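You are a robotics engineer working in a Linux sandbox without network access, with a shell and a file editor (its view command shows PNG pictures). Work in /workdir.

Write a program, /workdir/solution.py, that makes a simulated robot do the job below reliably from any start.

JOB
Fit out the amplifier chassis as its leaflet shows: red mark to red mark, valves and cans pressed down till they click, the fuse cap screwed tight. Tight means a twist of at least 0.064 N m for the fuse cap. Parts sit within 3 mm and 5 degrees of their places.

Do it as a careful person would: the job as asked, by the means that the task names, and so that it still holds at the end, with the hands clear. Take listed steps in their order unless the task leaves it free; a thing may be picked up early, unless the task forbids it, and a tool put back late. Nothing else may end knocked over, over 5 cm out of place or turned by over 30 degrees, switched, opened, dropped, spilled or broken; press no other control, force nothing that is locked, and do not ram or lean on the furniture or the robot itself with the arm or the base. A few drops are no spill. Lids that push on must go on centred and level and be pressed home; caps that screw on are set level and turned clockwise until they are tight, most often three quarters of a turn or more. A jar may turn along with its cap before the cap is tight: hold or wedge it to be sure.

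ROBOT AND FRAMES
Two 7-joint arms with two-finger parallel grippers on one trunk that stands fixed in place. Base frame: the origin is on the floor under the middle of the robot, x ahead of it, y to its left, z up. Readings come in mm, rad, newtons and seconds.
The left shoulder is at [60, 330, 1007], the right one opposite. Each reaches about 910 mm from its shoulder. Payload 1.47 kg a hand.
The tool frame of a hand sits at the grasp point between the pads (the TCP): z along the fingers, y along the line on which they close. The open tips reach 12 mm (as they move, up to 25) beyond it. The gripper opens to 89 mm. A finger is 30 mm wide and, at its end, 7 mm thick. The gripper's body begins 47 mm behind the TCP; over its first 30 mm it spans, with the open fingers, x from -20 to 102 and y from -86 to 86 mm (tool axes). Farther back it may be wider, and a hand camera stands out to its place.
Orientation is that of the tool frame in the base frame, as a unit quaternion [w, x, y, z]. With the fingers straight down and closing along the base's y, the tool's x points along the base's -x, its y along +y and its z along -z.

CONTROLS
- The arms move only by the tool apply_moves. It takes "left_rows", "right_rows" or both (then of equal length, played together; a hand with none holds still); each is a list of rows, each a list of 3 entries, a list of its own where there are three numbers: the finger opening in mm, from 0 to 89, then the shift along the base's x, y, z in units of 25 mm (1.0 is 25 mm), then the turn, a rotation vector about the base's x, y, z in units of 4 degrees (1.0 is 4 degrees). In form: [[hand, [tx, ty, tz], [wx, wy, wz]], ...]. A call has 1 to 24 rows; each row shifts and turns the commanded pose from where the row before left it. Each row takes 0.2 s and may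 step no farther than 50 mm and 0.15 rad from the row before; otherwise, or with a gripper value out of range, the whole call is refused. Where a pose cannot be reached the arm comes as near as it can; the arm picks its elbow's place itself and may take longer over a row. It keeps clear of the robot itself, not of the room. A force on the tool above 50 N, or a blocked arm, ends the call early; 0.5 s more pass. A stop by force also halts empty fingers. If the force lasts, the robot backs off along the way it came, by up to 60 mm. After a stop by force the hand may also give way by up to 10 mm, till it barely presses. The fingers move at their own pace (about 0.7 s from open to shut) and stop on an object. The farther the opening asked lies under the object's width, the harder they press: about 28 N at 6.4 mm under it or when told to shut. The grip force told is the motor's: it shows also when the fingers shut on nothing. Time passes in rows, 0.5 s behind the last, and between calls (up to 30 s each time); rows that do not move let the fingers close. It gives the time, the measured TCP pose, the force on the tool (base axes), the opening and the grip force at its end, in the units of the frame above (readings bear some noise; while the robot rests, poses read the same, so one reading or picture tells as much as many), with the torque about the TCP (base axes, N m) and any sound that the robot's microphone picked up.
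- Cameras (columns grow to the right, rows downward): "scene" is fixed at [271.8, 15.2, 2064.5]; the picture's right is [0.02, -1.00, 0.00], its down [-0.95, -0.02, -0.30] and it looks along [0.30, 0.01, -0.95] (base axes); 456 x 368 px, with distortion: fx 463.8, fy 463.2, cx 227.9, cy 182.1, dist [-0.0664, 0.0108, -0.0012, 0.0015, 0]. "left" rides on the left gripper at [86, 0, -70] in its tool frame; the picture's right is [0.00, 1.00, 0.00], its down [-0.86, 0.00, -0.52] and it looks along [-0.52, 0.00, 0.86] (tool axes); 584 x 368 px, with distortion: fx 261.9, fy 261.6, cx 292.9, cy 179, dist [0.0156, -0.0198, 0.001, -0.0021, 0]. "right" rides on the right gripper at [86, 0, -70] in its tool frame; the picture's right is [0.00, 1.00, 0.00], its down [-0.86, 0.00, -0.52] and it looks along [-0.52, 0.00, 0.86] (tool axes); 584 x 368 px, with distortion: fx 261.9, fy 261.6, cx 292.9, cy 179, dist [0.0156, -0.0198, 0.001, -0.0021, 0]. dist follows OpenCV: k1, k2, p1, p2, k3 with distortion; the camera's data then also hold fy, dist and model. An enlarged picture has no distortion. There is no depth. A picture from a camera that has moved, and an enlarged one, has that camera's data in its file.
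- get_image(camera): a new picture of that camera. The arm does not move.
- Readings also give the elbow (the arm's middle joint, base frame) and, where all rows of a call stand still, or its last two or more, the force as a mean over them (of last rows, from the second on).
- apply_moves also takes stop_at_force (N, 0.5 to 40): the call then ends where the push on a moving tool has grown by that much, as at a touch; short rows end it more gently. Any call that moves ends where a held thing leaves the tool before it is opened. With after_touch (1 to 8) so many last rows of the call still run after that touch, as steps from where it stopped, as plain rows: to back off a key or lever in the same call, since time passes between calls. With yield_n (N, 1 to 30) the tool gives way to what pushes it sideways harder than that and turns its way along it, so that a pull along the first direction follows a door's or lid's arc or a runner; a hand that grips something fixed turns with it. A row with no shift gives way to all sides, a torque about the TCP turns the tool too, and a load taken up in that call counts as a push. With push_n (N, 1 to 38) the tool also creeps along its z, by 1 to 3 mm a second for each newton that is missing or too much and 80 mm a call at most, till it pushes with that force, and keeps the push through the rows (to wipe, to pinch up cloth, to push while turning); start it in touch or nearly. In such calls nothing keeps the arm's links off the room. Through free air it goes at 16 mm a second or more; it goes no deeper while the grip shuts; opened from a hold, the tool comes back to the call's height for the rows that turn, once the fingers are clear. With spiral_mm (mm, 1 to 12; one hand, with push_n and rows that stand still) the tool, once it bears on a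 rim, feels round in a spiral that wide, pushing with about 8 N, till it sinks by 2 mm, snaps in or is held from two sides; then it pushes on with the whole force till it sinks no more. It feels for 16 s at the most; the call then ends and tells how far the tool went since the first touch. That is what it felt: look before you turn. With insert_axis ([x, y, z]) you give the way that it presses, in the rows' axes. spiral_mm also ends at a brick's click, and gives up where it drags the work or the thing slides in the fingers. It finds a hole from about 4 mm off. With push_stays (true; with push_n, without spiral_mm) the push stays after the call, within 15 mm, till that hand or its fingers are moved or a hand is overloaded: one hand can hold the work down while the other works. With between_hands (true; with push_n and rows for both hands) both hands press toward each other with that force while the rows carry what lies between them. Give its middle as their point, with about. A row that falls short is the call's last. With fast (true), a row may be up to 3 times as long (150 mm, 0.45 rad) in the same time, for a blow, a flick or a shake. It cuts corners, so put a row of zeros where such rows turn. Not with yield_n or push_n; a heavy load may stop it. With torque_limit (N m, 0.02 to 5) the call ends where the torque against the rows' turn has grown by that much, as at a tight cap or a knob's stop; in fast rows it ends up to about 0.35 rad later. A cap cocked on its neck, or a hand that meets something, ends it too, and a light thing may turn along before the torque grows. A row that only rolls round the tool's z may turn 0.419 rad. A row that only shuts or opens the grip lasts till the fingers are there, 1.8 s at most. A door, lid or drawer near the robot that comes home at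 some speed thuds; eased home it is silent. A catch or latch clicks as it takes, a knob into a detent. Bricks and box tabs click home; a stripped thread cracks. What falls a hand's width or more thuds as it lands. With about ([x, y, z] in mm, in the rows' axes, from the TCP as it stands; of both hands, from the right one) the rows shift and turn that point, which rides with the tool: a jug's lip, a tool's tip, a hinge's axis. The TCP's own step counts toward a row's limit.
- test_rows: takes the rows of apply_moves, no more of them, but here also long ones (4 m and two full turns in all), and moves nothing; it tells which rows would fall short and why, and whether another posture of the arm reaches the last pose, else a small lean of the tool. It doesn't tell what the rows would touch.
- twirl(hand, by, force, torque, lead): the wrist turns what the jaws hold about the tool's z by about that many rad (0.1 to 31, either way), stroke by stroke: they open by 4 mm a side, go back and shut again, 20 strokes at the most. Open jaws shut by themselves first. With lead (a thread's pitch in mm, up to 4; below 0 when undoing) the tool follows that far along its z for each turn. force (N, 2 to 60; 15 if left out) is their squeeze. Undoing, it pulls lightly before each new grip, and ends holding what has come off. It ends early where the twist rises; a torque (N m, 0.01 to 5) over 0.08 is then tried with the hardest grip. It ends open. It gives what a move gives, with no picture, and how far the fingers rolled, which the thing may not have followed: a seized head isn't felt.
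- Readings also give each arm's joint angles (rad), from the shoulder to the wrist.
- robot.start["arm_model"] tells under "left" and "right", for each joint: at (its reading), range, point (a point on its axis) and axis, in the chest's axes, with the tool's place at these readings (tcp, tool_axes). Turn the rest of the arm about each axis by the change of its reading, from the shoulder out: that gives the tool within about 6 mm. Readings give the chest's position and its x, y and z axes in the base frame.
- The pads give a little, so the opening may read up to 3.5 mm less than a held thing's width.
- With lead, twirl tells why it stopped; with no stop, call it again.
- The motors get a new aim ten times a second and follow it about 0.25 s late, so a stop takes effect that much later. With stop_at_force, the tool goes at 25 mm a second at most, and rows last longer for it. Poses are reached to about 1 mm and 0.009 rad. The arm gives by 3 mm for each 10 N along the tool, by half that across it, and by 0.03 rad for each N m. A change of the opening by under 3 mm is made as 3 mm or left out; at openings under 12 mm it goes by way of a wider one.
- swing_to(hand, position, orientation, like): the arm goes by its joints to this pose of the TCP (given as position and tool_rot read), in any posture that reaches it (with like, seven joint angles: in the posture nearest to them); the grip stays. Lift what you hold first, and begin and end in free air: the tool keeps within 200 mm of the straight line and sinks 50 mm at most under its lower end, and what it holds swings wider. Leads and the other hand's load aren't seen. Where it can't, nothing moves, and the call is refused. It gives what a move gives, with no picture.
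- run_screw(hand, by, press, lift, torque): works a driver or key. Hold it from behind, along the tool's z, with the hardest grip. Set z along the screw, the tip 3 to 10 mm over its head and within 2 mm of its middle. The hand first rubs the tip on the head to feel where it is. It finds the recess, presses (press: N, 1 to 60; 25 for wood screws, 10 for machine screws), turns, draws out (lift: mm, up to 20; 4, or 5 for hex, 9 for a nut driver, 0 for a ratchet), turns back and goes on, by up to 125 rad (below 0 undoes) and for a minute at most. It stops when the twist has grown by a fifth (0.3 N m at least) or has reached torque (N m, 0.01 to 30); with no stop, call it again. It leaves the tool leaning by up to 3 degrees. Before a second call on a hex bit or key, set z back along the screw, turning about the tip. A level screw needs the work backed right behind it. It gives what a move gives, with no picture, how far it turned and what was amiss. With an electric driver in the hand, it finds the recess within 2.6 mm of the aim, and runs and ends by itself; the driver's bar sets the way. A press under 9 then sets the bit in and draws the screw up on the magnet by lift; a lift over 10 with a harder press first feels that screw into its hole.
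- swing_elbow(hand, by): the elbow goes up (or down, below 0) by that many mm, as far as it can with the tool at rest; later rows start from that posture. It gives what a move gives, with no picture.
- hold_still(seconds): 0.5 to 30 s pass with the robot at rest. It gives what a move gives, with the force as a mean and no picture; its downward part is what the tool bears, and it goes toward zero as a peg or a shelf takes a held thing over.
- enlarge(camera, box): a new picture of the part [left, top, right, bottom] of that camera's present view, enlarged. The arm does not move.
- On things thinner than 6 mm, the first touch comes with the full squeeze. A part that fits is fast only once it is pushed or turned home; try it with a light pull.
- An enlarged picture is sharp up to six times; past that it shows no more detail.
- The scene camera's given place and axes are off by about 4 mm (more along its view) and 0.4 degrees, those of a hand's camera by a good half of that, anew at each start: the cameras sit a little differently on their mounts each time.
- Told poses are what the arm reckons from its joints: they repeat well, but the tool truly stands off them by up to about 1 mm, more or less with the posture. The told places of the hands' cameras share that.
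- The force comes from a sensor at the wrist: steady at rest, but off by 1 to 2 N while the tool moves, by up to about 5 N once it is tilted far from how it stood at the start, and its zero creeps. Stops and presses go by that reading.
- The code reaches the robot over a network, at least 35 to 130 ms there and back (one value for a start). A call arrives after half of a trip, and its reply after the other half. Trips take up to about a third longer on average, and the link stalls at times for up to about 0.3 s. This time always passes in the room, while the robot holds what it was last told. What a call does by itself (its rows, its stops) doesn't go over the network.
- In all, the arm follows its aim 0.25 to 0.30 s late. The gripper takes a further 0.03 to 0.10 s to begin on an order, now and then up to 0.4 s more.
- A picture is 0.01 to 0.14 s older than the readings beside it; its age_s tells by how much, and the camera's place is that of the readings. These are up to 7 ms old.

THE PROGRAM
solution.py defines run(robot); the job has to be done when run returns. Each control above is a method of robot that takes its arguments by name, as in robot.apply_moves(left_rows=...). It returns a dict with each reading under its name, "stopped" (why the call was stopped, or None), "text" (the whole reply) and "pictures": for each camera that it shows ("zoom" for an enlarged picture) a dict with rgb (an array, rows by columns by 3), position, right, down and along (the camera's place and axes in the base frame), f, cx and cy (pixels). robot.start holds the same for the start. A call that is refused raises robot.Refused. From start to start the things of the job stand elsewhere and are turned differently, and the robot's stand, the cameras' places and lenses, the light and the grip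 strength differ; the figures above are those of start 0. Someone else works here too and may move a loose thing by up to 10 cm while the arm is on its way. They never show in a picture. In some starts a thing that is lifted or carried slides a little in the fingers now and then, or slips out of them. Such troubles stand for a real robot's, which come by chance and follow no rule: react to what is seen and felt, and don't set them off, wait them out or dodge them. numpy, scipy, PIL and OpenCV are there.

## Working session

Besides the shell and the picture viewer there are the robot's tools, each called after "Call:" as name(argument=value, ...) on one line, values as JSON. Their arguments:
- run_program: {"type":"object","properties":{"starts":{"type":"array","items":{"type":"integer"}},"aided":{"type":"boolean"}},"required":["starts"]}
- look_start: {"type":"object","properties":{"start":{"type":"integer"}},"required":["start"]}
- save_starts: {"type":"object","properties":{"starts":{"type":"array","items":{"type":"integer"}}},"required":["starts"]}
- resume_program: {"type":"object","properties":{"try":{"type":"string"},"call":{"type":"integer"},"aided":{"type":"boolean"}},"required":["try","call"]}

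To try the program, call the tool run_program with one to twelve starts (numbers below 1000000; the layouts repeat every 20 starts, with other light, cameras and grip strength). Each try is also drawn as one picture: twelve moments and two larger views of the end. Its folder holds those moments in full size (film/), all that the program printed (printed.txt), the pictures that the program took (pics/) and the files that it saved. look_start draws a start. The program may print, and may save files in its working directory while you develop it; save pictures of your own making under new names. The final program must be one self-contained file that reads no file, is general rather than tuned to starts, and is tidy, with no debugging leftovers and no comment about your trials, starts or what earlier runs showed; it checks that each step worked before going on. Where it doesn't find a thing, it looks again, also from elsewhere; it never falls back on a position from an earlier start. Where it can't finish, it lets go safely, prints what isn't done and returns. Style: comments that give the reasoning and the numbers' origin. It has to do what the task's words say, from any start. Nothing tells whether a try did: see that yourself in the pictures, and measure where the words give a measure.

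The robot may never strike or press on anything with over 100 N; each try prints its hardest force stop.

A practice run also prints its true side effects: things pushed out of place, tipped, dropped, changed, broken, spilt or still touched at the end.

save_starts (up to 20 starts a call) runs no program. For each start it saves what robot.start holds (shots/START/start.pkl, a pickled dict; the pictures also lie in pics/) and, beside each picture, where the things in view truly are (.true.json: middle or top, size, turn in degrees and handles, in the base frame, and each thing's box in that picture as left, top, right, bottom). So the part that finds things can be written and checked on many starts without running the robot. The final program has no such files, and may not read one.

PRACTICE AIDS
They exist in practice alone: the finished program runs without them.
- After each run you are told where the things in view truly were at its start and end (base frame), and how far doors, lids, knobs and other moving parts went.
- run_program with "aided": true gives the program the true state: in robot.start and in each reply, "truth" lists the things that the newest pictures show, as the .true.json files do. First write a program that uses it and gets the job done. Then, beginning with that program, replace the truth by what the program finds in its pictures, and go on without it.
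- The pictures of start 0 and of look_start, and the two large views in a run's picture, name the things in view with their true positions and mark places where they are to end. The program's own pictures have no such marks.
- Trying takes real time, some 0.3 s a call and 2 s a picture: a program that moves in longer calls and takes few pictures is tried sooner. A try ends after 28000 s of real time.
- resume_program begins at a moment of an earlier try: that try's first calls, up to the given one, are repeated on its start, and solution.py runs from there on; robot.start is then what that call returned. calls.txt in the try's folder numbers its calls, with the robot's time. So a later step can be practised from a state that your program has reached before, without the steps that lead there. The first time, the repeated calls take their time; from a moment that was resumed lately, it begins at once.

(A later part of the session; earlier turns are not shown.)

```bash
cd /workdir; sed -n 620,1000p dev/sol.py; cat dev/shim.py
```

```text
    def zoom(self, point, size):
        view = enlarge(self.robot, self.name, self.p + self.R @ self.eye, self.R @ self.eye_axes,
                       point, size)
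        return view.correct(self.mount)

    def viewpoint(self, point, back, distance=285, rise=145):
        """The pose whose camera sees point from azimuth back, past the fingers, wrist upright."""
        R = posture(back + 45 * self.sign, 18, back + 180)
        return point + distance * heading(back) + rise * UP - R @ self.eye, R

    def watching_sides(self, point):
        """Two azimuths 28 degrees apart on this arm's own side, clear of the other arm."""
        return azimuth(self.shoulder - point) + self.sign * np.array([25, -3])

    def look(self, point, back, size):
        """A view of point from above all parts, or None if the arm cannot get there."""
        pose = self.viewpoint(point, back, distance=185, rise=230)
        if not self.reaches(*pose):
            return None
        self.swing(*pose)
        return self.zoom(point, size)


# ------------------------------------------------------------------------------------------ the job

TRAVEL = 162    # TCP over the deck in transfers: the fingertips pass 30 mm over a fitted power valve
HOVER = 7       # gap under a part while it is measured; room for a slip along the fingers


@dataclass(eq=False)
class Part:
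    kind: Kind
    foot: np.ndarray
    mark: float = 0             # azimuth of a valve's red stripe


@dataclass(eq=False)
class Task:
    """How one part gets into one socket."""
    part: Part
    socket: Socket
    hand: Hand
    watcher: Hand
    grip: float
    opening: float
    pick: np.ndarray            # the tool's orientation at the part
    spin: float                 # by how much the part is turned on the way
    foot: np.ndarray = None     # the held part's foot and frame in the tool frame
    axes: np.ndarray = None
    sight: np.ndarray = None    # what moves the watcher's present view into the hand's reckoning

    @property
    def kind(self):
        return self.part.kind

    @property
    def top(self):
        return on_chassis(self.hand.chassis, self.socket.top)

    @property
    def hover(self):
        return self.top + UP * (self.kind.covers + self.kind.pins + HOVER)

    def pose(self, foot, mark):
        """The tool's pose that holds the part upright at foot with its mark at that azimuth."""
        R = frame(UP, heading(mark)).T @ self.axes
        return foot - R @ self.foot, R

    def tcp_height(self, foot_over_socket):
        return self.top[2] + foot_over_socket - (self.hand.R @ self.foot)[2]


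class Fitter:
    def __init__(self, robot):
        self.robot = robot
        self.hands = Hand(robot, 'left'), Hand(robot, 'right')
        self.scene = View(robot.start['pictures']['scene'])
        self.scene_chassis = None   # the chassis as the scene camera reckons it
        self.chassis = None
        self.steps = list(STEPS)    # still to do
        self.loose = []             # the parts on the mat
        self.taken = []             # the fitted parts, with the places where they waited
        self.task = None

    def work(self):
        """Do the steps; whatever has moved or slipped is looked for again, a few times a step."""
        mishaps, stock_known = 0, False
        while self.steps:
            try:
                if self.chassis is None:
                    self.find_chassis()
                if not stock_known:
                    self.take_stock()
                    stock_known = True
                self.fit(*self.steps[0])
                self.steps.pop(0)
                mishaps = 0
            except (PartLost, ChassisLost) as mishap:
                mishaps, stock_known = mishaps + 1, False
                if mishaps > 4:
                    raise
                print(f'Looking again: {mishap}.')
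                self.clear_hands()
                if isinstance(mishap, ChassisLost):
                    self.chassis = None

    # ---- finding things

    def scene_zoom(self, point, size):
        return enlarge(self.robot, 'scene', self.scene.eye, self.scene.axes, point, size)

    def sight_chassis(self, zoom, ahead):
        """The chassis pose by one camera, given as its zoom function, or None."""
        chassis = spot_chassis(zoom(ahead, np.inf))
        if chassis is None:
            return None
        chassis, quality = refine_chassis(zoom(chassis[:3], 400), chassis)
        return chassis if quality > .55 else None  # clutter scores under 0.5, the chassis over 0.7

    def find_chassis(self):
        self.park()
        chassis = self.scene_chassis = self.sight_chassis(self.scene_zoom, self.scene.eye - 1000 * UP)
        for hand in self.hands:
            if chassis is None:
                # With this lean the hand's camera looks straight down.
                hand.swing(hand.shoulder + [560, -200 * hand.sign, 130], posture(0, 31))
                chassis = self.sight_chassis(hand.zoom, hand.p - 300 * UP)
                hand.park()
        if chassis is None:
            raise ChassisLost('the chassis is not to be seen')

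        middle = on_chassis(chassis, (-20, 0, 12))
        for hand in self.hands:
            views = []
            for back in hand.watching_sides(middle):
                hand.swing(*hand.viewpoint(middle, back))
                views.append(hand.zoom(middle, 260))
            # Views with the wrist rolled far apart tell the camera's error from the chassis' place.
            for side, lean in (-85, 5), (-25, 20), (45, 5):
                hand.swing(on_chassis(chassis, (-55, 0, 142)), posture(side * hand.sign, lean))
                views.append(hand.zoom(middle, 400))
            hand.park()
            hand.mount, hand.chassis = calibrate(views, chassis)
        self.chassis = np.mean([hand.chassis for hand in self.hands], 0)

    def look_by_scene(self, point):
        """A scene view, moved so that it agrees with the hands about the chassis."""
        if self.scene_chassis is None:
            return None
        view = self.scene_zoom(point, 340)
        rotation = turn(UP * np.radians(self.chassis[3] - self.scene_chassis[3]))
        view.eye = self.chassis[:3] + rotation @ (view.eye - self.scene_chassis[:3])
        view.axes = rotation @ view.axes
        return view

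    def look_by_hand(self, point):
        hand, other = self.hands_for(point)
        other.park()
        return hand.look(point, azimuth(hand.shoulder - point), 300)

    def hands_for(self, point):
        """The nearer hand, then the other."""
        return sorted(self.hands, key=lambda hand: np.linalg.norm(hand.shoulder - point))

    def take_stock(self):
        """Find the parts that are still needed: by the scene camera, failing that by the hands'."""
        needed = Counter(kind for kind, _ in self.steps)
        finds = []
        for look in self.look_by_scene, self.look_by_hand:
            self.park()
            finds += self.survey(look, {POWER if kind is RECTIFIER else kind for kind in needed})
            self.loose = []
            room = needed.copy()
            room[POWER] += room.pop(RECTIFIER, 0)
            for _, part in sorted(finds, key=lambda find: -find[0]):
                # Two parts cannot stand within 18 mm: the better outline has the place.
                if room[part.kind] and all(np.linalg.norm((part.foot - other.foot)[:2]) > 18
                                           for other in self.loose):
                    room[part.kind] -= 1
                    self.loose.append(replace(part))
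            self.loose = [part for part in sorted(self.loose, key=lambda part: part.foot[1])
                          if part.kind.stripe is None or self.inspect(part)]
            if not needed - Counter(part.kind for part in self.loose):
                break
        self.park()

    def survey(self, look, kinds):
        """(Relative score, part) for all that looks like these kinds on and round the mat."""
        pitch, count = 2.5, 80      # cells of 200 mm, one picture each
        grid = (np.indices((count, count, 1)).transpose(1, 2, 3, 0)[:, :, 0] - [39.5, 39.5, 0]) * pitch
        fixed = self.fixed_points()
        finds = []
        for y, x in product(range(-400, 401, 200), (-80, 120)):
            middle = on_chassis(self.chassis, (x, y, MAT))
            view = look(middle)
            for kind in kinds if view else ():
                spots = on_chassis(self.chassis, grid + (x, y, MAT + kind.rest))
                scores = view.match(kind.waiting, spots.reshape(-1, 3), 1.3).reshape(count, count)
                peaks = (scores == cv2.dilate(scores, np.ones((7, 7)))) & (scores > .7 * kind.least)
                for spot in spots[peaks]:
                    foot, quality = locate(view, kind.waiting, spot, 2)
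                    # Neither what is seen on the chassis nor an emptied ring is a loose part.
                    sight = unit(foot + UP * kind.waiting[:, 2].mean() - view.eye)
                    hidden = np.linalg.norm(np.cross(fixed - view.eye, sight), axis=1).min() < 8
                    emptied = kind.rest and any(np.linalg.norm(foot - part.foot) < 12
                                                for part in self.taken)
                    if quality > kind.least and view.shows(foot, 10) and not (hidden or emptied):
                        finds.append((quality / kind.least, Part(kind, foot)))
        return finds

    def inspect(self, part):
        """Walk round a valve until its red stripe is in view; tells whether it was."""
        hand, other = self.hands_for(part.foot)
        other.park()
        foot = part.foot + UP * (hand.chassis[2] - self.chassis[2])
        for offset in 0, 45, -45, 90, -90, 135, -135, 180:
            view = hand.look(foot + 15 * UP, azimuth(hand.shoulder - foot) + offset, 130)
            if view is None:
                continue
            seen, quality = locate(view, part.kind.waiting, foot, 8)
            if quality < part.kind.least:
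                continue
            # Beyond 55 degrees from head-on the stripe is too narrow to be read.
            sides = azimuth(view.eye - seen) + np.linspace(-55, 55, 221)
            kind = part.kind
            if kind.waiting is OCTAL:
                # The rectifier's brown base is redder than its cork ring, a black base less red.
                base = view.redness(seen + 15.5 * heading(sides) + 9 * UP)
                kind = RECTIFIER if base > view.redness(seen + 18 * heading(sides) - 6 * UP) else POWER
            scores = view.match(kind.stripe, np.tile(seen, (len(sides), 1)), .5, UP, heading(sides))
            if scores.max() > max(.42, scores[0], scores[-1]):
                part.kind, part.foot, part.mark = kind, seen, sides[scores.argmax()]
                return True
        return False

    # ---- planning

    def fixed_points(self, without=None):
        """Points on the chassis and on all that stands on it, but for one socket and its parts."""
        points = [CHASSIS_POINTS]
        points += [column(np.multiply(socket.top, (1, 1, 0)), socket.radius, socket.top[2])
                   for socket in SOCKETS if socket is not without]
        points += [column(socket.top + UP * kind.seat, kind.radius, kind.height)
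                   for kind, socket in STEPS[:len(self.taken)] if socket is not without]
        return on_chassis(self.chassis, np.vstack(points))

    def obstacles(self, part, socket=None):
        """Points on everything but this part and socket."""
        others = [column(other.foot, other.kind.radius, other.kind.height)
                  for other in self.loose if other is not part]
        # The largest cork ring stands for those left behind.
        rings = [column(other.foot - UP * other.kind.rest, 18, 15) for other in self.taken
                 if other.kind not in (CAN, CAP)]
        return np.vstack([self.fixed_points(socket), *others, *rings])

    def rate(self, hand, points, tcp, orientations, opening, enough):
        """Worth of each orientation at tcp, from its clearance (up to enough) and its spare reach."""
        high = np.r_[tcp[:2], self.chassis[2] + TRAVEL]
        room = clearance(points, tcp, orientations, opening)
        spare = [hand.wrist(high, R)[0] for R in orientations]
        possible = [hand.reaches(high, R) and hand.reaches(tcp, R) for R in orientations]
        worth = 2 * np.minimum(room, enough) + .2 * np.minimum(spare, 25)
        return np.where((room > 1.5) & possible, worth, -np.inf)

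    def plans(self, part, socket, hand, watcher):
        """(Worth, task) for each lean and style of grip, with the best roll of the wrist."""
        kind, top = part.kind, on_chassis(self.chassis, socket.top)
        at_part, at_socket = self.obstacles(part), self.obstacles(part, socket)
        # The watcher has to see between the fingers, with the hand's camera on the far side.
        offsets = np.arange(-52, 53, 4)
        place_sides = watcher.watching_sides(top).mean() + 180 + offsets
        if kind.stripe is None:
            pick_sides = azimuth(part.foot - hand.shoulder) + np.arange(-150, 151, 6)
        else:
            pick_sides = place_sides - (self.chassis[3] + 180 - part.mark)
        # In a tight spot the fingers open less wide and take less of the part's length.
        length = kind.height - (kind.grip - 24)
        styles = (16, 0), (10, 0), (16, .2), (10, .2), (10, .4)
        for (style, (spare, forgone)), lean in product(enumerate(styles), kind.leans):
            grip, opening = kind.grip + forgone * length, 2 * kind.radius + spare
            picks, places = (np.array([posture(side, lean) for side in sides])
                             for sides in (pick_sides, place_sides))
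            # Loose parts are known to about 2 mm, the sockets to well under 1 mm.
            pick = self.rate(hand, at_part, part.foot + UP * grip, picks, opening, enough=7)
            place = self.rate(hand, at_socket, top + UP * (kind.seat + grip), places, opening, enough=4.5)
            spins = wrap(place_sides - pick_sides[:, None])
            worth = pick[:, None] + place - .08 * abs(offsets) - .01 * abs(spins)
            if kind.stripe is not None:
                worth[~np.eye(len(worth), dtype=bool)] = -np.inf
            i, j = np.unravel_index(worth.argmax(), worth.shape)
            if np.isfinite(worth[i, j]):
                yield (worth[i, j] - 2 * style - .3 * abs(lean - kind.leans[0]),
                       Task(part, socket, hand, watcher, grip, opening, picks[i], spins[i, j]))

    def choose(self, kind, socket):
        """The best way to bring any part of this kind, by the hand nearer to it if possible."""
        parts = [part for part in self.loose if part.kind is kind]
        if not parts:
            raise PartLost(f'no upright {kind.name} is to be seen')
        for order in 1, -1:
            plans = [plan for part in parts
                     for plan in self.plans(part, socket, *self.hands_for(part.foot)[::order])]
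            if plans:
                return max(plans, key=lambda plan: plan[0])[1]
        raise PartLost(f'no hand can get at a {kind.name}')

    # ---- fitting one part

    def fit(self, kind, socket):
        task = self.choose(kind, socket)
        if self.task is None or self.task.hand is not task.hand:
            self.park()
        self.task = task
        task.watcher.swing(*self.watching_poses(task)[0])
        self.pick(task)
        self.carry(task, task.hover, task.part.mark + task.spin)
        for _ in range(3):
            self.align(task)
            if self.insert(task):
                released = task.hand.p, task.hand.R
                self.release(task)
                if self.is_home(task):
                    self.loose.remove(task.part)
                    self.taken.append(task.part)
                    return
                task.hand.move(*released)
                self.close(task)
            print(f'The {kind.name} is not home; taking it out again.')
            if kind is CAP:
                task.hand.twirl(by=-25, lead=-1.25)
                self.close(task)
            task.hand.move_to_height(task.tcp_height(kind.covers + kind.pins + HOVER), step=5)
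        raise Trouble(f'the {kind.name} does not go home in the {socket.name}')

    def sight_part(self, task, size, reach):
        """Bring the part's place up to date with the hand's own camera."""
        part, hand = task.part, task.hand
        foot = np.r_[part.foot[:2], hand.chassis[2] + MAT + part.kind.rest]
        seen, quality = locate(hand.zoom(foot + 20 * UP, size), part.kind.waiting, foot, reach)
        if quality < part.kind.least or np.linalg.norm(seen - foot) > reach:
            raise PartLost(f'the {part.kind.name} is no longer where it was')
        part.foot = seen
        return seen + UP * task.grip

    def pick(self, task):
        hand, part = task.hand, task.part
        hand.swing(np.r_[part.foot[:2], self.chassis[2] + TRAVEL], task.pick)
        hand.opening = task.opening
        hand.move(part.foot + UP * (task.grip + 70), task.pick)
        grasp = self.sight_part(task, size=110, reach=7)
        hand.move(grasp + 70 * UP, task.pick)
        if hand.lower(grasp[2], force=5, step=20):
            raise PartLost(f'something is in the way of the fingers at the {part.kind.name}')
        # It may have been moved while the hand came down.
        grasp = self.sight_part(task, size=80, reach=5)
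        if np.linalg.norm(grasp - hand.p) > .8:
            hand.move(grasp, task.pick, within=.8)
        self.close(task)
        # The jaws have centred the part along y.
        task.foot = (part.foot - hand.p) @ hand.R * [1, 0, 1]
        task.axes = frame(UP, heading(part.mark)) @ hand.R

    def close(self, task):
        hand = task.hand
        hand.grip(0)
        # The pads give, so the gap may read up to 3.5 mm under the width.
        if not -4 < hand.gap - 2 * task.kind.radius < 2:
            hand.grip(task.opening)
            raise PartLost(f'the fingers did not close on a {task.kind.name}')
        hand.holding = task.kind

    def carry(self, task, foot, mark):
        """Lift the part, take it over all that lies on the way, and hold it at foot."""
        hand = task.hand
        p, R = task.pose(foot, mark)
        points = self.obstacles(task.part)
        way = np.linspace(hand.p[:2], p[:2], 40)
        below = np.linalg.norm(points[:, None, :2] - way, axis=2).min(1) < 45
        bottom = max(points[below, 2].max(initial=0) + 15, self.chassis[2] + 87)
        height = bottom + task.kind.pins + task.grip
        hand.move(hand.p + 20 * UP, step=8)  # gently out of the ring or socket


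# ---- practice shim
import builtins,time,traceback
np.set_printoptions(precision=2,suppress=True,linewidth=200)
_S=dict(clock=0,calls=0,truth=None,reply={})
def log(*a):
    with open('log.txt','a') as f: builtins.print('%4d %5.0f'%(_S['calls'],_S['clock']),*a,file=f)
def print(*a): builtins.print(*a);log('PRINT',*a)
class _Robot:
    def __init__(s,r): s.r=r;s.start=r.start;s.Refused=r.Refused
    def __getattr__(s,n):
        def f(**k):
            try: r=getattr(s.r,n)(**k)
            except s.r.Refused as e: log('REFUSED',n,e);raise
            _S['calls']+=1;_S['clock']=r.get('clock',_S['clock'])
            if n=='enlarge':_S['truth']=r.get('truth')
            else:
                _S['reply']=r
                if r.get('heard') or r['stopped']:log('   ev',n,r.get('heard'),str(r['stopped'])[:70],r.get('fingers rolled',''))
            return r
        return f
def _after(owner,name,show):
    g=globals();old=getattr(owner,name) if owner else g[name]
    def new(*a,**k):
        r=old(*a,**k)
        try: show(r,*a,**k)
        except Exception: log(traceback.format_exc())
        return r
    setattr(owner,name,new) if owner else g.__setitem__(name,new)
def _true(kind,near):
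    t=[t for t in _S['truth'] or [] if t['name']==kind.name]
    if not t:return ''
    t=min(t,key=lambda t:np.linalg.norm(np.array(t['centre'])-near));return 'TRUE %s yaw %s tilt %s'%(t['centre'],t['yaw'],t['tilt'])
def _force(h): r=_S['reply'];return np.array(r.get(h.name+'_mean force',r[h.name+'_wrist_force']))
_after(None,'refine_chassis',lambda r,*a:log('chassis',*r))
_after(None,'calibrate',lambda r,*a:log('cal',r[0][:3],np.degrees(r[0][3:]),r[1]))
_after(None,'locate',lambda r,v,s,f,reach:reach>2 and log('  locate',r[0],'d',(r[0]-f)[:2],'q %.2f'%r[1]))
_after(None,'line_up',lambda r,v,t,reach,plane=None:reach==4 and log('  socket',r[0],'q %.2f'%r[1]))
_after(None,'fit_pose',lambda r,v,k,f,ax,*a,**kw:log('  FIT',len(v),k.name,r[0],'d',r[0]-f,'rot',np.degrees(Rotation.from_matrix(r[1].T@ax).as_rotvec()),'q %.2f'%r[2],_true(k,f)))
_after(Fitter,'survey',lambda r,*a:log('survey',*['%s %s %.2f;'%(p.kind.name[:6],p.foot[:2].round(),q) for q,p in sorted(r,key=lambda x:-x[0])]))
_after(Fitter,'take_stock',lambda r,F:log('stock',*['%s %s %.0f;'%(p.kind.name[:6],p.foot[:2].round(1),wrap(p.mark+90)) for p in F.loose]))
_after(Fitter,'choose',lambda t,*a:log('TASK',t.kind.name,t.socket.name,t.hand.name,t.part.foot,'side %.0f spin %.0f lean %.0f grip %.0f open %.0f'%(azimuth(t.pick[:,0]),t.spin,np.degrees(np.arccos(-t.pick[2,2])),t.grip,t.opening)))
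_after(Fitter,'close',lambda r,F,t:log('  closed',t.hand.p,t.hand.gap,_true(t.kind,t.hand.p)))
_after(Fitter,'carry',lambda r,F,t,*a:log('  carried',t.hand.p,t.hand.gap,np.array(t.hand.joints)))
_after(Fitter,'align',lambda r,F,t:log('  aligned off',t.hand.p+t.hand.R@t.foot-t.hover,'foot',t.foot))
_after(Hand,'lower',lambda r,h,z,*a,**k:log('  lower',r,h.p,'short %.1f'%(h.p[2]-z),_force(h)))
_after(Hand,'press',lambda r,h,z:log('  press',h.clicked,h.p,'over %.1f'%(h.p[2]-z),_force(h)))
_after(Hand,'twirl',lambda r,h,**k:log('  twirl',h.p,r))
_after(Fitter,'is_home',lambda r,F,t:log('HOME' if r else 'NOTHOME',t.kind.name))
_run=run
def run(robot):
    t=time.process_time()
    try:_run(_Robot(robot))
    except Exception: log(traceback.format_exc());raise
    log('END cpu %.0f'%(time.process_time()-t))
```

```bash
cd /workdir; wc -l dev/sol.py; sed -n '/def carry/,$p' dev/sol.py; cat dev/t10.py; cat dev/x2.py
```

```text
1140 dev/sol.py
    def carry(self, task, foot, mark):
        """Lift the part, take it over all that lies on the way, and hold it at foot."""
        hand = task.hand
        p, R = task.pose(foot, mark)
        points = self.obstacles(task.part)
        way = np.linspace(hand.p[:2], p[:2], 40)
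        below = np.linalg.norm(points[:, None, :2] - way, axis=2).min(1) < 45
        bottom = max(points[below, 2].max(initial=0) + 15, self.chassis[2] + 87)
        height = bottom + task.kind.pins + task.grip
        hand.move(hand.p + 20 * UP, step=8)  # gently out of the ring or socket
        hand.move_to_height(max(height, hand.p[2]))
        hand.move(np.r_[p[:2], hand.p[2]], R)
        hand.move(p + 8 * UP, R, step=25)
        if hand.lower(p[2], force=4):
            hand.move(hand.p + HOVER * UP)

    def watching_poses(self, task):
        """The watcher's two poses at the socket, the nearer first."""
        watcher = task.watcher
        top = on_chassis(watcher.chassis, task.socket.top)
        poses = [watcher.viewpoint(top, back) for back in watcher.watching_sides(top)]
        return sorted(poses, key=lambda pose: np.linalg.norm(pose[0] - watcher.p))

    def socket_view(self, task, hand):
        """A picture of the socket and what is just above it."""
        tall = task.kind.covers / 2
        return hand.zoom(on_chassis(hand.chassis, task.socket.top) + UP * (20 + tall), 85 + 1.2 * tall)

    def anchored_view(self, task, hand):
        """Such a picture, its eye moved so that the socket appears at task.top, and that move."""
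        view = self.socket_view(task, hand)
        move = task.top - on_chassis(hand.chassis, task.socket.top)
        shift, quality = line_up(view, [(task.socket.outline, task.top - move)], 4)
        if quality < .22:
            raise ChassisLost(f'the {task.socket.name} is no longer where it was')
        view.eye = view.eye + move - shift
        return view, move - shift

    def measure(self, task):
        """Bring the held part's pose in the tool frame up to date; tells whether it was seen."""
        hand, kind = task.hand, task.kind
        views = []
        for pose in self.watching_poses(task):
            task.watcher.swing(*pose)
            view, task.sight = self.anchored_view(task, task.watcher)
            views.append(view)
        if kind in (FUSE, CAP):
            # The fingers hide most of these from the side, but not from the hand's own camera.
            views.append(self.anchored_view(task, hand)[0])
        # Between flat pads a part can slide, spin and rock about the closing line, but hardly else.
        spread = deviations(frame(UP, hand.R[:, 1]), shifts=(1.2, 2.5, 3),
                            turns=(2.3, .5, 0 if kind.stripe is None else 6))
        foot, axes, quality = fit_pose(views, kind, hand.p + hand.R @ task.foot,
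                                       task.axes @ hand.R.T, spread, pivot=task.grip - 10)
        if quality > .3:
            task.foot, task.axes = (foot - hand.p) @ hand.R, axes @ hand.R
        return quality > .3

    def align(self, task):
        """Hold the part upright over the socket, mark to mark; a large correction is measured anew."""
        hand = task.hand
        for _ in range(4):
            if self.measure(task):
                p, R = task.pose(task.hover, task.part.mark + task.spin)
                foot_error = np.linalg.norm((hand.p + hand.R @ task.foot - task.hover)[:2])
                settled = foot_error < 2 and angle_between(hand.R, R) < 3
                hand.move(p, R, step=10, within=.5)
                if settled:
                    return
        raise Trouble(f'the {task.kind.name} cannot be lined up with the {task.socket.name}')

    def insert(self, task):
        """Bring the aligned part home; tells whether it felt and sounded so."""
        hand, kind = task.hand, task.kind
        home = task.tcp_height(kind.seat)
        if kind is FUSE:
            # The fingertips, 24.5 mm past the TCP, stay over the holder; the fuse slides on alone.
            hand.lower(max(home + 2, task.top[2] + 27), force=7, step=2)
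            return hand.p[2] < task.tcp_height(-7)
        if kind is CAP:
            hand.lower(home, force=6, step=2)
            return hand.p[2] < task.tcp_height(-3) and self.screw(task)
        hand.clicked = False
        hand.lower(home - 2, force=4, step=4)
        hand.press(home)
        return hand.clicked

    def screw(self, task):
        """Screw the cap down; tells whether the twist rose to what was asked."""
        hand = task.hand
        hand.holding = None
        for _ in range(2):
            # 0.064 N m is tight; the rest covers what the wrist feels of side forces and friction.
            if 'rose to the torque' in hand.twirl(by=25, torque=.1, lead=1.25):
                return True
        return False

    def release(self, task):
        hand = task.hand
        hand.holding = None
        hand.grip(task.opening)
        hand.move_to_height(self.chassis[2] + TRAVEL)

    def is_home(self, task):
        """Whether the released part stands within the job's 3 mm and 5 degrees, with a margin."""
        kind = task.kind
        view = self.socket_view(task, task.watcher)
        view.eye = view.eye + task.sight
        home, upright = task.top + UP * kind.seat, frame(UP, heading(task.part.mark + task.spin))
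        if kind is FUSE:
            kind = replace(kind, body=kind.body[kind.body[:, 2] > -kind.seat])
        spread = deviations(frame(UP, view.eye - home), shifts=(0, .4, 2.5),
                            turns=(1.5, 0, 0 if kind.stripe is None else 4))
        foot, axes, quality = fit_pose([view], kind, home, upright, spread)
        return quality > .25 and np.linalg.norm(foot - home) < 2.2 and angle_between(axes, upright) < 4.2

    # ---- ending

    def park(self):
        for hand in self.hands:
            hand.park()

    def clear_hands(self):
        """Set a held part back where it came from, and take both hands off the work."""
        task, self.task = self.task, None
        if task:
            hand = task.hand
            if hand.holding:
                try:
                    self.carry(task, task.part.foot + UP * (task.kind.pins + 15), task.part.mark)
                except Trouble as trouble:
                    print(f'Setting the {task.kind.name} down where it is: {trouble}.')
                hand.holding = None
                hand.lower(task.part.foot[2] + task.grip - 3, force=4)
                hand.grip(task.opening)
            hand.move_to_height(max(hand.p[2], self.chassis[2] + TRAVEL))
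        self.park()


def run(robot):
    fitter = Fitter(robot)
    for stage in fitter.work, fitter.clear_hands:
        try:
            stage()
        except (Trouble, robot.Refused) as trouble:
            print(f'Stopped: {trouble}.')
    for kind, socket in fitter.steps:
        print(f'Not done: the {kind.name} for the {socket.name}.')
    if not fitter.steps:
        print('All parts are fitted.')
# offline: planner on the known layout
import pickle,time,sys;from sol import *
np.set_printoptions(precision=1,suppress=True,linewidth=190)
class Rb: start=pickle.load(open('../shots/0/start.pkl','rb'))
def make():
    F=Fitter(Rb);F.chassis=np.array([678,-14.4,798,0])
    for h in F.hands:h.chassis=F.chassis
    T=[(FUSE,608,-254,0),(CAP,608,-324,0),(CAN,773,-239,0),(CAN,773,-304,0),(CAN,693,-269,0),(CAN,693,-334,0),(SMALL,608,321,-90),(SMALL,608,261,-50),(SMALL,608,201,-125),(SMALL,678,321,-75),(POWER,783,316,-120),(POWER,763,241,-65),(RECTIFIER,683,206,-45)]
    F.loose=[Part(k,np.array([x,y,748.+k.rest]),yaw-90 if k.stripe is not None else 0) for k,x,y,yaw in T];return F
def show(F,t):
    h=t.hand;p=t.part.foot+UP*t.grip;R2=turn(UP*np.radians(t.spin))@t.pick;q=t.top+UP*(t.kind.seat+t.grip)
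    return '%-16s %s %s %-15s side %4.0f>%4.0f lean %.0f grip %.0f open %.0f clear %.1f %.1f spare %.0f %.0f'%(t.kind.name,h.name[0],t.part.foot[:2],t.socket.name,azimuth(t.pick[:,0]),azimuth(R2[:,0]),np.degrees(np.arccos(-t.pick[2,2])),t.grip,t.opening,clearance(F.obstacles(t.part),p,t.pick[None],t.opening)[0],clearance(F.obstacles(t.part,t.socket),q,R2[None],t.opening)[0],h.wrist(np.r_[p[:2],960],t.pick)[0],h.wrist(np.r_[q[:2],960],R2)[0])
if __name__=='__main__':
    F=make();print(F.hands[0].eye,F.hands[0].shoulder)
    c=F.loose[2];print([clearance(F.obstacles(c),c.foot+46*UP,posture(s,20)[None],g) for s,g in((10,47),(-20,43))])
    for k,s in STEPS:
        t0=time.time();t=F.choose(k,s);print(show(F,t),'%.1fs'%(time.time()-t0));F.loose.remove(t.part);F.taken.append(t.part)
    for h in F.hands:
        print(h.wrist(h.shoulder+[290,70*h.sign,0],posture(0,10)),[np.array(h.wrist(*h.viewpoint(np.array([x,y*h.sign,773.]),azimuth(h.shoulder-[x,y*h.sign,0])+o,185,230))) for x,y in((608,201),(608,321),(783,316)) for o in(0,45,-45)])
import pickle
def run(robot):
    r=_Robot(robot);r.start=pickle.load(open('/workdir/shots/2/start.pkl','rb'));F=Fitter(r);now=r.hold_still(seconds=.5)
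    import re
    cal=[[float(x) for x in re.findall(r'-?\d+\.?\d*',l.split('cal')[1])] for l in open('/workdir/runs/018_start2/log.txt') if ' cal ' in l]
    for h,c in zip(F.hands,cal):
        h.read(now);h.opening=h.gap;h.mount=np.r_[c[:3],np.radians(c[3:6])];h.chassis=np.array(c[6:])
    F.chassis=np.mean([h.chassis for h in F.hands],0)
    F.taken=[Part(CAP,np.zeros(3)) for _ in range(9)]
    cans=[Part(CAN,np.array([x-1.5,y-1,747.5])) for x,y in((773,-239),(773,-304),(693,-269),(693,-334))]
    old=Hand.play
    def play(h,steps,**k):
        s=old(h,steps,**k)
        if len(steps)>2 and not np.any(steps[-1]):log('      PR',h.p,_force(h),h.gap,_S['reply'].get('heard'))
        return s
    Hand.play=play
    F.park();F.loose=list(cans)
    import PIL.Image
    def save(v,n): PIL.Image.fromarray((np.exp(v.tone)-12).round().clip(0,255).astype('uint8')).save(n+'.png')
    for n,p in(('lf0',(1010,-30,880)),('lf1',(1010,-190,880)),('lf2',(960,-30,780)),('lf3',(960,-190,780))): save(F.scene_zoom(np.array(p,float),190),n)
    for c in range(4):
        t=max(F.plans(cans[c],CREAM[c],*F.hands[::-1]),key=lambda p:p[0])[1];F.task=t;h=t.hand
        t.watcher.swing(*F.watching_poses(t)[0]);F.pick(t)
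        for s in [k for k in range(4) if k!=c]+[c]:
            t.socket=CREAM[s];t.spin=-9-azimuth(t.pick[:,0])+(10 if s else 0);t.watcher.swing(*F.watching_poses(t)[0])
            F.carry(t,t.hover,t.spin);F.align(t);home=t.tcp_height(.5);h.clicked=False;h.lower(home-2,force=4,step=4)
            z=h.p[2];aim=np.zeros(6)
            for f in(9,17):
                new=np.r_[UP*(home-1-z),0,0,0]-h.give(f*UP);ch=(new-aim).reshape(2,3);aim=new;h.play([ch/3]*3+[0*ch]*2)
            ch=(np.r_[UP*(h.p[2]-z),0,0,0]-aim).reshape(2,3);h.play([ch/3]*3)
            log('RESULT can',c,'socket',s,h.clicked)
            for k in range(3):h.play([np.array([UP*2,0*UP])]*2+[np.zeros((2,3))]*2)
            h.move_to_height(t.tcp_height(60),step=15)
        F.clear_hands()
```

View /workdir/start0/pics/000_scene.png

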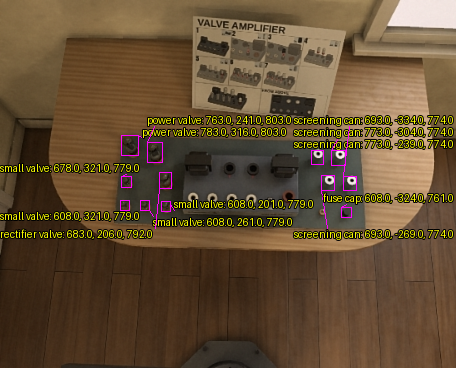

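```bash
cd /workdir; cat dev/ds.py; cat dev/t9.py; cat dev/t11.py; cat dev/mont.py; ls runs; ls runs/018_start9 runs/018_start9/pics | head -30; grep -n "locate\|TASK\|PRINT" runs/018_start9/log.txt | head -60
```

```text
import pickle,cv2,numpy as np
def load(run):
    P=pickle.load(open(f'/workdir/runs/{run}/pics.pkl','rb'))
    class D(dict):
        def __getitem__(s,k):
            p=dict(dict.__getitem__(s,k));p['rgb']=cv2.imdecode(p['png'],1);return p
    return D(P)
if __name__=='__main__':
    import sys;from mont import mont
    P=load(sys.argv[1]);n=sys.argv[5:];mont([P[k]['rgb'] for k in n],'/workdir/pics/m.png',int(sys.argv[2]),float(sys.argv[3]),float(sys.argv[4]),n)
from v2 import *;from ds import load;import pickle,time,sys
from multiprocessing import Pool
np.set_printoptions(precision=2,suppress=True,linewidth=190)
CAL=pickle.load(open('cal.pkl','rb'))
N=dict(zip('0fu 1fu 2po 3po 4re 5sm 6sm 7sm 8sm 9sc 10sc 11sc 12sc'.split(),'fuse cap power power rect small small small small can can can can'.split()))
NAME={'fuse':'fuse','cap':'fuse cap','power':'power valve','rect':'rectifier valve','small':'small valve','can':'screening can'}
def job(run):
    P=load(run);out=[]
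    for n,k in N.items():
        m,ch=CAL[run,'r' if k in('fuse','cap','can') else 'l']
        for tag in('_above','_grasp'):
            p=P[n+tag];v=View(p,m);t=min([t for t in p['truth'] if t['name']==NAME[k]],key=lambda t:np.linalg.norm(t['centre'][:2]-p['tcp'][:2]))
            f=np.r_[t['centre'][:2],ch[2]-50+REST[k]];g,q=locate(v,STAND[k],f+[3,-4,0],10)
            far=max(locate(v,STAND[k],f+d,4)[1] for d in([0,12,0],[0,-12,0],[12,0,0],[-12,0,0]))
            qb=v.match(BODY[k],g[None],UP,.5)[0]
            out.append((k,tag,run,n,*((g-f)@np.c_[unit(np.cross(p['R'][:,1],UP)),p['R'][:,1]]),q,far,qb))
        if k in STRIPE:
            for b in('val160','val188'):
                v=View(P[b],m)
                if not v.shows(f,20):continue
                R={kk:locate(v,shape(STAND[kk],BODY[kk]),np.r_[f[:2]+[2,-2],ch[2]-50+REST[kk]],6) for kk in STRIPE};g,q=R[k];riv=max(R[kk][1] for kk in R if kk!=k)
                a=azimuth(v.eye-g)+np.arange(-65,65.1,.5);s=v.match(STRIPE[k],np.tile(g,(len(a),1)),UP,.5,heading(a));i=s.argmax()
                out.append((k,b,run,n,wrap(a[i]+90-t['yaw']),np.linalg.norm(g-f),q,riv,s[i],s[abs(a-a[i])>15].max(),abs(wrap(t['yaw']-90-a.mean()))))
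    return out
if __name__=='__main__':
    cv2.setNumThreads(1);O=sum(Pool(2).map(job,RUNS),[])
    for k in STAND:
        for tag in('_above','_grasp','val160','val188'):
            A=np.array([o[4:] for o in O if o[:2]==(k,tag)])
            if len(A):print(k,tag,len(A),'min',A.min(0),'med',np.median(A,0),'max',A.max(0),'margin %.2f'%(A[:,2]-A[:,3]).min())
    for o in O:
        if o[1][0]=='v' and (abs(o[4])>6 or o[6]-o[7]<.03):print(o[:4],np.array(o[4:]))
from t10 import *
def detail(points,tcp,R,opening):
    f=opening/2
    boxes = [((-15, 0, 8), (15, f + 10, 25)), ((-15, 0, -5), (15, f + 14, 8)),((-15, 0, -20), (15, f + 24, -5)), ((-15, 0, -37), (15, f + 34, -20)),((-20, 0, -95), (20, f + 44, -35)), ((20, 0, -100), (102, 45, -47)),((-38, 0, -250), (38, 52, -77))]
    L=(points-tcp)@R;L[:,1]=abs(L[:,1]);G=np.array([np.linalg.norm(L-np.clip(L,a,b),axis=1) for a,b in boxes]);i=G.min(0).argmin()
    return G.min(1),L[i],points[i]
F=make();c=F.loose[2]
for s,g in((10,47),(-20,43)):print('can pick',s,*detail(F.obstacles(c),c.foot+46*UP,posture(s,20),g))
idx=[0,1,11,10,12,8,7,6,9,2,3,4,5];P=[F.loose[i] for i in idx]
for (k,s),p,a,b in zip(STEPS,P,[0,0,-5,-30,5,-30,45,5,25,-20,5,5,5],[0,0,-30,0,-40,5,5,5,10,20,15,10,5]):
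    l=0 if k in(FUSE,CAP) else 21
    print(k.name[:6],'pick',detail(F.obstacles(p),p.foot+k.grip*UP,posture(a,l),2*k.radius+16)[0].min().round(1),'place',*detail(F.obstacles(p,s),on_chassis(F.chassis,s.top)+UP*(k.grip+max(k.seat,-8)),posture(b,l),2*k.radius+14));F.loose.remove(p);F.taken.append(p)
import sys,pickle,numpy as np,cv2
from PIL import Image
def mont(ims,out,cols=2,scale=1.0,gamma=1.0,labels=None):
    ims=[cv2.resize(np.asarray(i),None,fx=scale,fy=scale,interpolation=cv2.INTER_CUBIC if scale>=1 else cv2.INTER_AREA) for i in ims]
    h=max(i.shape[0] for i in ims);w=max(i.shape[1] for i in ims);rows=-(-len(ims)//cols)
    M=np.zeros((rows*h,cols*w,3),np.uint8)
    for k,i in enumerate(ims):
        if i.ndim==2:i=np.dstack([i]*3)
        i=(255*(i/255.)**gamma).astype(np.uint8)
        if labels: cv2.putText(i,str(labels[k]),(3,14),0,.5,(255,255,0),1)
        M[k//cols*h:k//cols*h+i.shape[0],k%cols*w:k%cols*w+i.shape[1]]=i
    Image.fromarray(M).save(out)
if __name__=='__main__':
    P=pickle.load(open(sys.argv[1],'rb'));names=sys.argv[5:] or list(P)
    mont([P[n]['rgb'] for n in names],'/workdir/pics/m.png',int(sys.argv[2]),float(sys.argv[3]),float(sys.argv[4]),names)
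002_start1
003_start0
004_start0
005_start0
006_start0
007_start0
008_start0
009_start0
010_start0
011_start0
012_start0
013_start1
014_start2
014_start3
014_start4
014_start5
014_start6
014_start7
015_start1
016_start8
017_start10
017_start11
017_start12
017_start13
017_start14
017_start15
017_start16
017_start17
017_start18
017_start19
017_start6
017_start9
018_start16
018_start18
018_start2
018_start9
019_start2
020_start2
runs/018_start9:
calls.txt
film
film.png
log.txt
pics
printed.txt
solution.py

runs/018_start9/pics:
000_left.json
000_left.png
000_right.json
000_right.png
000_scene.json
000_scene.png
004_zoom.json
004_zoom.png
005_zoom.json
005_zoom.png
007_zoom.json
007_zoom.png
010_zoom.json
010_zoom.png
012_zoom.json
012_zoom.png
015_zoom.json
015_zoom.png
017_zoom.json
017_zoom.png
5:  38    59   locate [607.72 200.86 758.5 ] d [1.41 0.42] q 0.47
6:  40    60   locate [683.4  205.51 763.5 ] d [ 1.11 -1.97] q 0.56
7:  42    62   locate [762.34 240.43 763.5 ] d [ 1.16 -1.62] q 0.61
8:  44    64   locate [608.   260.62 758.5 ] d [1.07 0.14] q 0.48
9:  46    66   locate [782.26 315.29 763.5 ] d [ 1.35 -1.75] q 0.60
10:  48    68   locate [608.02 320.8  758.5 ] d [2.15 0.01] q 0.44
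11:  50    69   locate [677.81 320.33 758.5 ] d [ 1.42 -0.65] q 0.46
13:  51    72 TASK fuse fuse holder right [ 609.66 -254.    746.82] side -28 spin 2 lean 0 grip 43 open 22
14:  55    81   locate [ 607.23 -253.36  745.14] d [-2.43  0.65] q 0.39
16:  58    86   locate [ 607.2  -253.24  745.14] d [-0.03  0.12] q 0.32
32:  83   111 TASK fuse cap fuse holder right [ 610.05 -323.4   746.82] side -23 spin -3 lean 0 grip 33 open 38
33:  86   114   locate [ 607.15 -323.22  745.14] d [-2.9   0.19] q 0.56
35:  89   118   locate [ 607.04 -323.27  745.14] d [-0.11 -0.05] q 0.40
36:  89   118 PRINT Looking again: the fuse cap is no longer where it was.
38: 104   135   locate [607.94 200.42 758.5 ] d [1.6  0.03] q 0.47
39: 106   137   locate [683.2  205.03 763.5 ] d [ 0.92 -2.46] q 0.56
40: 108   138   locate [762.21 240.52 763.5 ] d [ 0.86 -1.35] q 0.61
41: 110   140   locate [608.6  260.71 758.5 ] d [1.69 0.18] q 0.49
42: 112   142   locate [782.55 315.27 763.5 ] d [ 1.65 -1.79] q 0.59
43: 114   144   locate [607.82 320.58 758.5 ] d [ 1.96 -0.2 ] q 0.45
44: 116   146   locate [677.62 320.45 758.5 ] d [ 1.26 -0.66] q 0.47
46: 117   149 TASK fuse cap fuse holder right [ 610.11 -323.39  746.82] side -23 spin -3 lean 0 grip 33 open 38
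47: 121   156   locate [ 607.07 -323.32  745.14] d [-3.04  0.07] q 0.56
49: 124   161   locate [ 607.62 -323.24  745.14] d [0.55 0.07] q 0.40
50: 124   161 PRINT Looking again: the fuse cap is no longer where it was.
52: 139   178   locate [607.92 200.39 758.5 ] d [1.57 0.03] q 0.48
53: 141   180   locate [683.27 204.96 763.5 ] d [ 1.   -2.48] q 0.55
54: 143   181   locate [762.17 240.41 763.5 ] d [ 0.93 -1.45] q 0.61
55: 145   183   locate [608.33 261.09 758.5 ] d [1.44 0.53] q 0.48
56: 147   185   locate [782.42 315.37 763.5 ] d [ 1.54 -1.66] q 0.60
57: 149   187   locate [607.77 320.53 758.5 ] d [ 1.92 -0.25] q 0.45
58: 151   188   locate [678.08 320.38 758.5 ] d [ 1.71 -0.7 ] q 0.46
60: 152   191 TASK fuse cap fuse holder right [ 610.15 -323.34  746.82] side -23 spin -3 lean 0 grip 33 open 38
61: 156   198   locate [ 607.28 -323.27  745.14] d [-2.87  0.07] q 0.57
63: 159   203   locate [ 607.28 -323.47  745.14] d [ 0.  -0.2] q 0.42
64: 159   203 PRINT Looking again: the fuse cap is no longer where it was.
66: 174   219   locate [608.05 200.6  758.5 ] d [1.79 0.19] q 0.48
67: 176   221   locate [683.68 205.07 763.5 ] d [ 1.43 -2.39] q 0.55
68: 178   222   locate [762.59 240.47 763.5 ] d [ 1.39 -1.56] q 0.61
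69: 180   224   locate [607.92 260.54 758.5 ] d [1.04 0.02] q 0.48
70: 182   226   locate [782.24 315.16 763.5 ] d [ 1.33 -1.87] q 0.60
71: 184   228   locate [607.99 320.7  758.5 ] d [ 2.12 -0.08] q 0.45
72: 186   229   locate [677.92 320.33 758.5 ] d [ 1.55 -0.75] q 0.46
74: 187   232 TASK fuse cap fuse holder right [ 610.14 -323.37  746.82] side -23 spin -3 lean 0 grip 33 open 38
75: 191   240   locate [ 607.2  -323.4   745.14] d [-2.94 -0.03] q 0.56
77: 194   244   locate [ 607.19 -323.44  745.14] d [-0.01 -0.04] q 0.41
78: 194   244 PRINT Looking again: the fuse cap is no longer where it was.
80: 209   260   locate [607.89 200.51 758.5 ] d [1.73 0.12] q 0.47
81: 211   262   locate [683.2  205.05 763.5 ] d [ 0.93 -2.39] q 0.56
82: 213   263   locate [762.61 240.56 763.5 ] d [ 1.38 -1.28] q 0.61
83: 215   265   locate [608.18 260.87 758.5 ] d [1.24 0.33] q 0.48
84: 217   267   locate [782.54 315.33 763.5 ] d [ 1.63 -1.71] q 0.60
85: 219   269   locate [607.92 320.37 758.5 ] d [ 2.08 -0.44] q 0.44
86: 221   270   locate [677.64 320.78 758.5 ] d [ 1.23 -0.29] q 0.45
88: 222   274 TASK fuse cap fuse holder right [ 610.07 -323.31  746.82] side -23 spin -3 lean 0 grip 33 open 38
89: 226   282   locate [ 607.25 -323.15  745.14] d [-2.83  0.15] q 0.57
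91: 229   286   locate [ 607.24 -323.2   745.14] d [-0.   -0.04] q 0.41
92: 229   286 PRINT Stopped: the fuse cap is no longer where it was.
93: 232   294 PRINT Not done: the fuse cap for the fuse holder.
94: 232   294 PRINT Not done: the power valve for the black socket 2.
```

```bash
cd /workdir; head -c 600 runs/018_start9/pics/010_zoom.json; echo; sed -n 1,12p runs/018_start9/calls.txt | cut -c1-160; grep -n "locate\|TASK" runs/018_start18/log.txt | sed -n 8,60p | cut -c1-140; grep " cal " runs/018_start18/log.txt
```

```text
{"position": [424.5, 143.0, 947.2], "right": [-0.19, 0.958, -0.2145], "down": [0.676, 0.2861, 0.6791], "along": [0.712, -0.0159, -0.702], "f": 385.1, "cx": 438.0, "cy": 156.1, "age_s": 0.047}
1 3.9 s swing_to
2 7.1 s swing_to
3 7.2 s enlarge
4 7.3 s enlarge
5 10.1 s swing_to
6 10.1 s enlarge
7 12.2 s swing_to
8 12.3 s enlarge
9 15.0 s swing_to
10 15.1 s enlarge
11 17.3 s swing_to
12 17.3 s enlarge
13:  74   108   locate [609.81 201.9  756.54] d [1.79 1.98] q 0.44
14:  76   110   locate [684.94 206.27 761.54] d [1.6  1.67] q 0.54
15:  78   111   locate [764.62 241.45 761.54] d [2.44 1.17] q 0.59
16:  80   113   locate [609.75 261.99 756.54] d [1.34 1.43] q 0.46
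17:  82   115   locate [784.46 316.62 761.54] d [2.23 1.63] q 0.59
18:  84   117   locate [679.61 321.88 756.54] d [1.72 1.75] q 0.44
19:  86   118   locate [609.54 321.59 756.54] d [1.15 1.34] q 0.43
21:  87   121 TASK fuse fuse holder right [ 609.15 -255.22  747.51] side -28 spin 2 lean 0 grip 43 open 22
22:  91   130   locate [ 607.11 -254.84  748.49] d [-2.04  0.38] q 0.44
24:  94   134   locate [ 606.87 -254.81  748.49] d [-0.24  0.03] q 0.37
36: 111   152 TASK fuse cap fuse holder right [ 608.22 -324.69  747.51] side -23 spin -3 lean 0 grip 33 open 38
37: 114   156   locate [ 606.99 -324.73  748.49] d [-1.23 -0.04] q 0.68
39: 117   161   locate [ 607.02 -324.78  748.49] d [ 0.03 -0.05] q 0.55
54: 138   236 TASK power valve black socket 2 left [764.62 241.45 761.54] side 32 spin -24 lean 26 grip 67 open 48
55: 144   251   locate [764.1  241.63 761.54] d [-0.52  0.18] q 0.42
57: 147   255   locate [764.25 241.09 761.54] d [ 0.15 -0.54] q 0.36
71: 167   281 TASK power valve black socket 1 left [784.46 316.62 761.54] side -53 spin 30 lean 20 grip 67 open 48
72: 171   288   locate [784.05 316.07 761.54] d [-0.41 -0.55] q 0.46
74: 174   292   locate [783.34 315.54 761.54] d [-0.71 -0.53] q 0.45
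88: 195   318 TASK rectifier valve brown socket left [684.94 206.27 761.54] side -4 spin -42 lean 26 grip 52 open 40
89: 199   324   locate [683.06 206.   761.54] d [-1.89 -0.27] q 0.32
91: 202   329   locate [686.71 205.46 761.54] d [ 3.66 -0.54] q 0.25
94: 217   343   locate [610.24 201.9  756.54] d [2.19 1.88] q 0.44
95: 219   344   locate [684.91 206.34 761.54] d [1.52 1.76] q 0.54
96: 221   346   locate [610.17 261.54 756.54] d [1.76 0.99] q 0.46
97: 223   348   locate [679.74 322.   756.54] d [1.63 1.84] q 0.44
98: 225   349   locate [610.03 321.93 756.54] d [1.48 1.59] q 0.43
100: 226   353 TASK rectifier valve brown socket left [684.91 206.34 761.54] side -4 spin -42 lean 26 grip 52 open 40
101: 230   360   locate [682.85 206.2  761.54] d [-2.06 -0.14] q 0.32
103: 233   364   locate [683.78 206.41 761.54] d [0.92 0.21] q 0.25
106: 248   379   locate [610.07 201.73 756.54] d [1.99 1.89] q 0.44
107: 250   381   locate [685.95 206.49 761.54] d [2.58 1.93] q 0.54
108: 252   382   locate [609.85 261.79 756.54] d [1.46 1.25] q 0.46
109: 254   383   locate [609.99 322.23 756.54] d [1.6  2.08] q 0.43
110: 256   385   locate [679.92 321.89 756.54] d [1.77 1.59] q 0.44
112: 257   388 TASK rectifier valve brown socket left [685.95 206.49 761.54] side -3 spin -43 lean 26 grip 52 open 46
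113: 261   396   locate [683.39 206.04 761.54] d [-2.57 -0.45] q 0.31
115: 264   400   locate [683.72 206.48 761.54] d [0.34 0.44] q 0.26
118: 279   415   locate [609.92 201.58 756.54] d [1.96 1.55] q 0.44
119: 281   417   locate [685.07 206.39 761.54] d [1.72 1.85] q 0.54
120: 283   419   locate [609.79 261.86 756.54] d [1.4  1.32] q 0.46
121: 285   420   locate [679.52 321.86 756.54] d [1.61 1.8 ] q 0.44
122: 287   422   locate [609.97 321.49 756.54] d [1.47 1.34] q 0.43
124: 288   425 TASK rectifier valve brown socket left [685.07 206.39 761.54] side -4 spin -42 lean 26 grip 52 open 40
125: 292   434   locate [682.97 206.07 761.54] d [-2.1  -0.32] q 0.32
127: 295   438   locate [683.73 206.65 761.54] d [0.76 0.58] q 0.25
130: 310   453   locate [610.06 201.78 756.54] d [2.02 1.89] q 0.44
131: 312   455   locate [685.23 206.17 761.54] d [1.92 1.67] q 0.54
132: 314   458   locate [609.9  261.63 756.54] d [1.49 1.11] q 0.46
133: 316   460   locate [679.93 322.   756.54] d [1.99 1.88] q 0.44
134: 318   462   locate [610.21 321.86 756.54] d [1.79 1.73] q 0.43
136: 319   465 TASK rectifier valve brown socket left [685.23 206.17 761.54] side -3 spin -43 lean 26 grip 52 open 40
137: 323   472   locate [683.34 205.99 761.54] d [-1.89 -0.18] q 0.33
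  15    22 cal [2.09 0.19 2.14] [-0.22  0.12 -0.02] [678.69 -14.17 796.54  -0.1 ]
  26    42 cal [-1.65 -1.28  2.41] [-0.07  0.1  -0.22] [677.23 -14.82 798.49   0.13]
```

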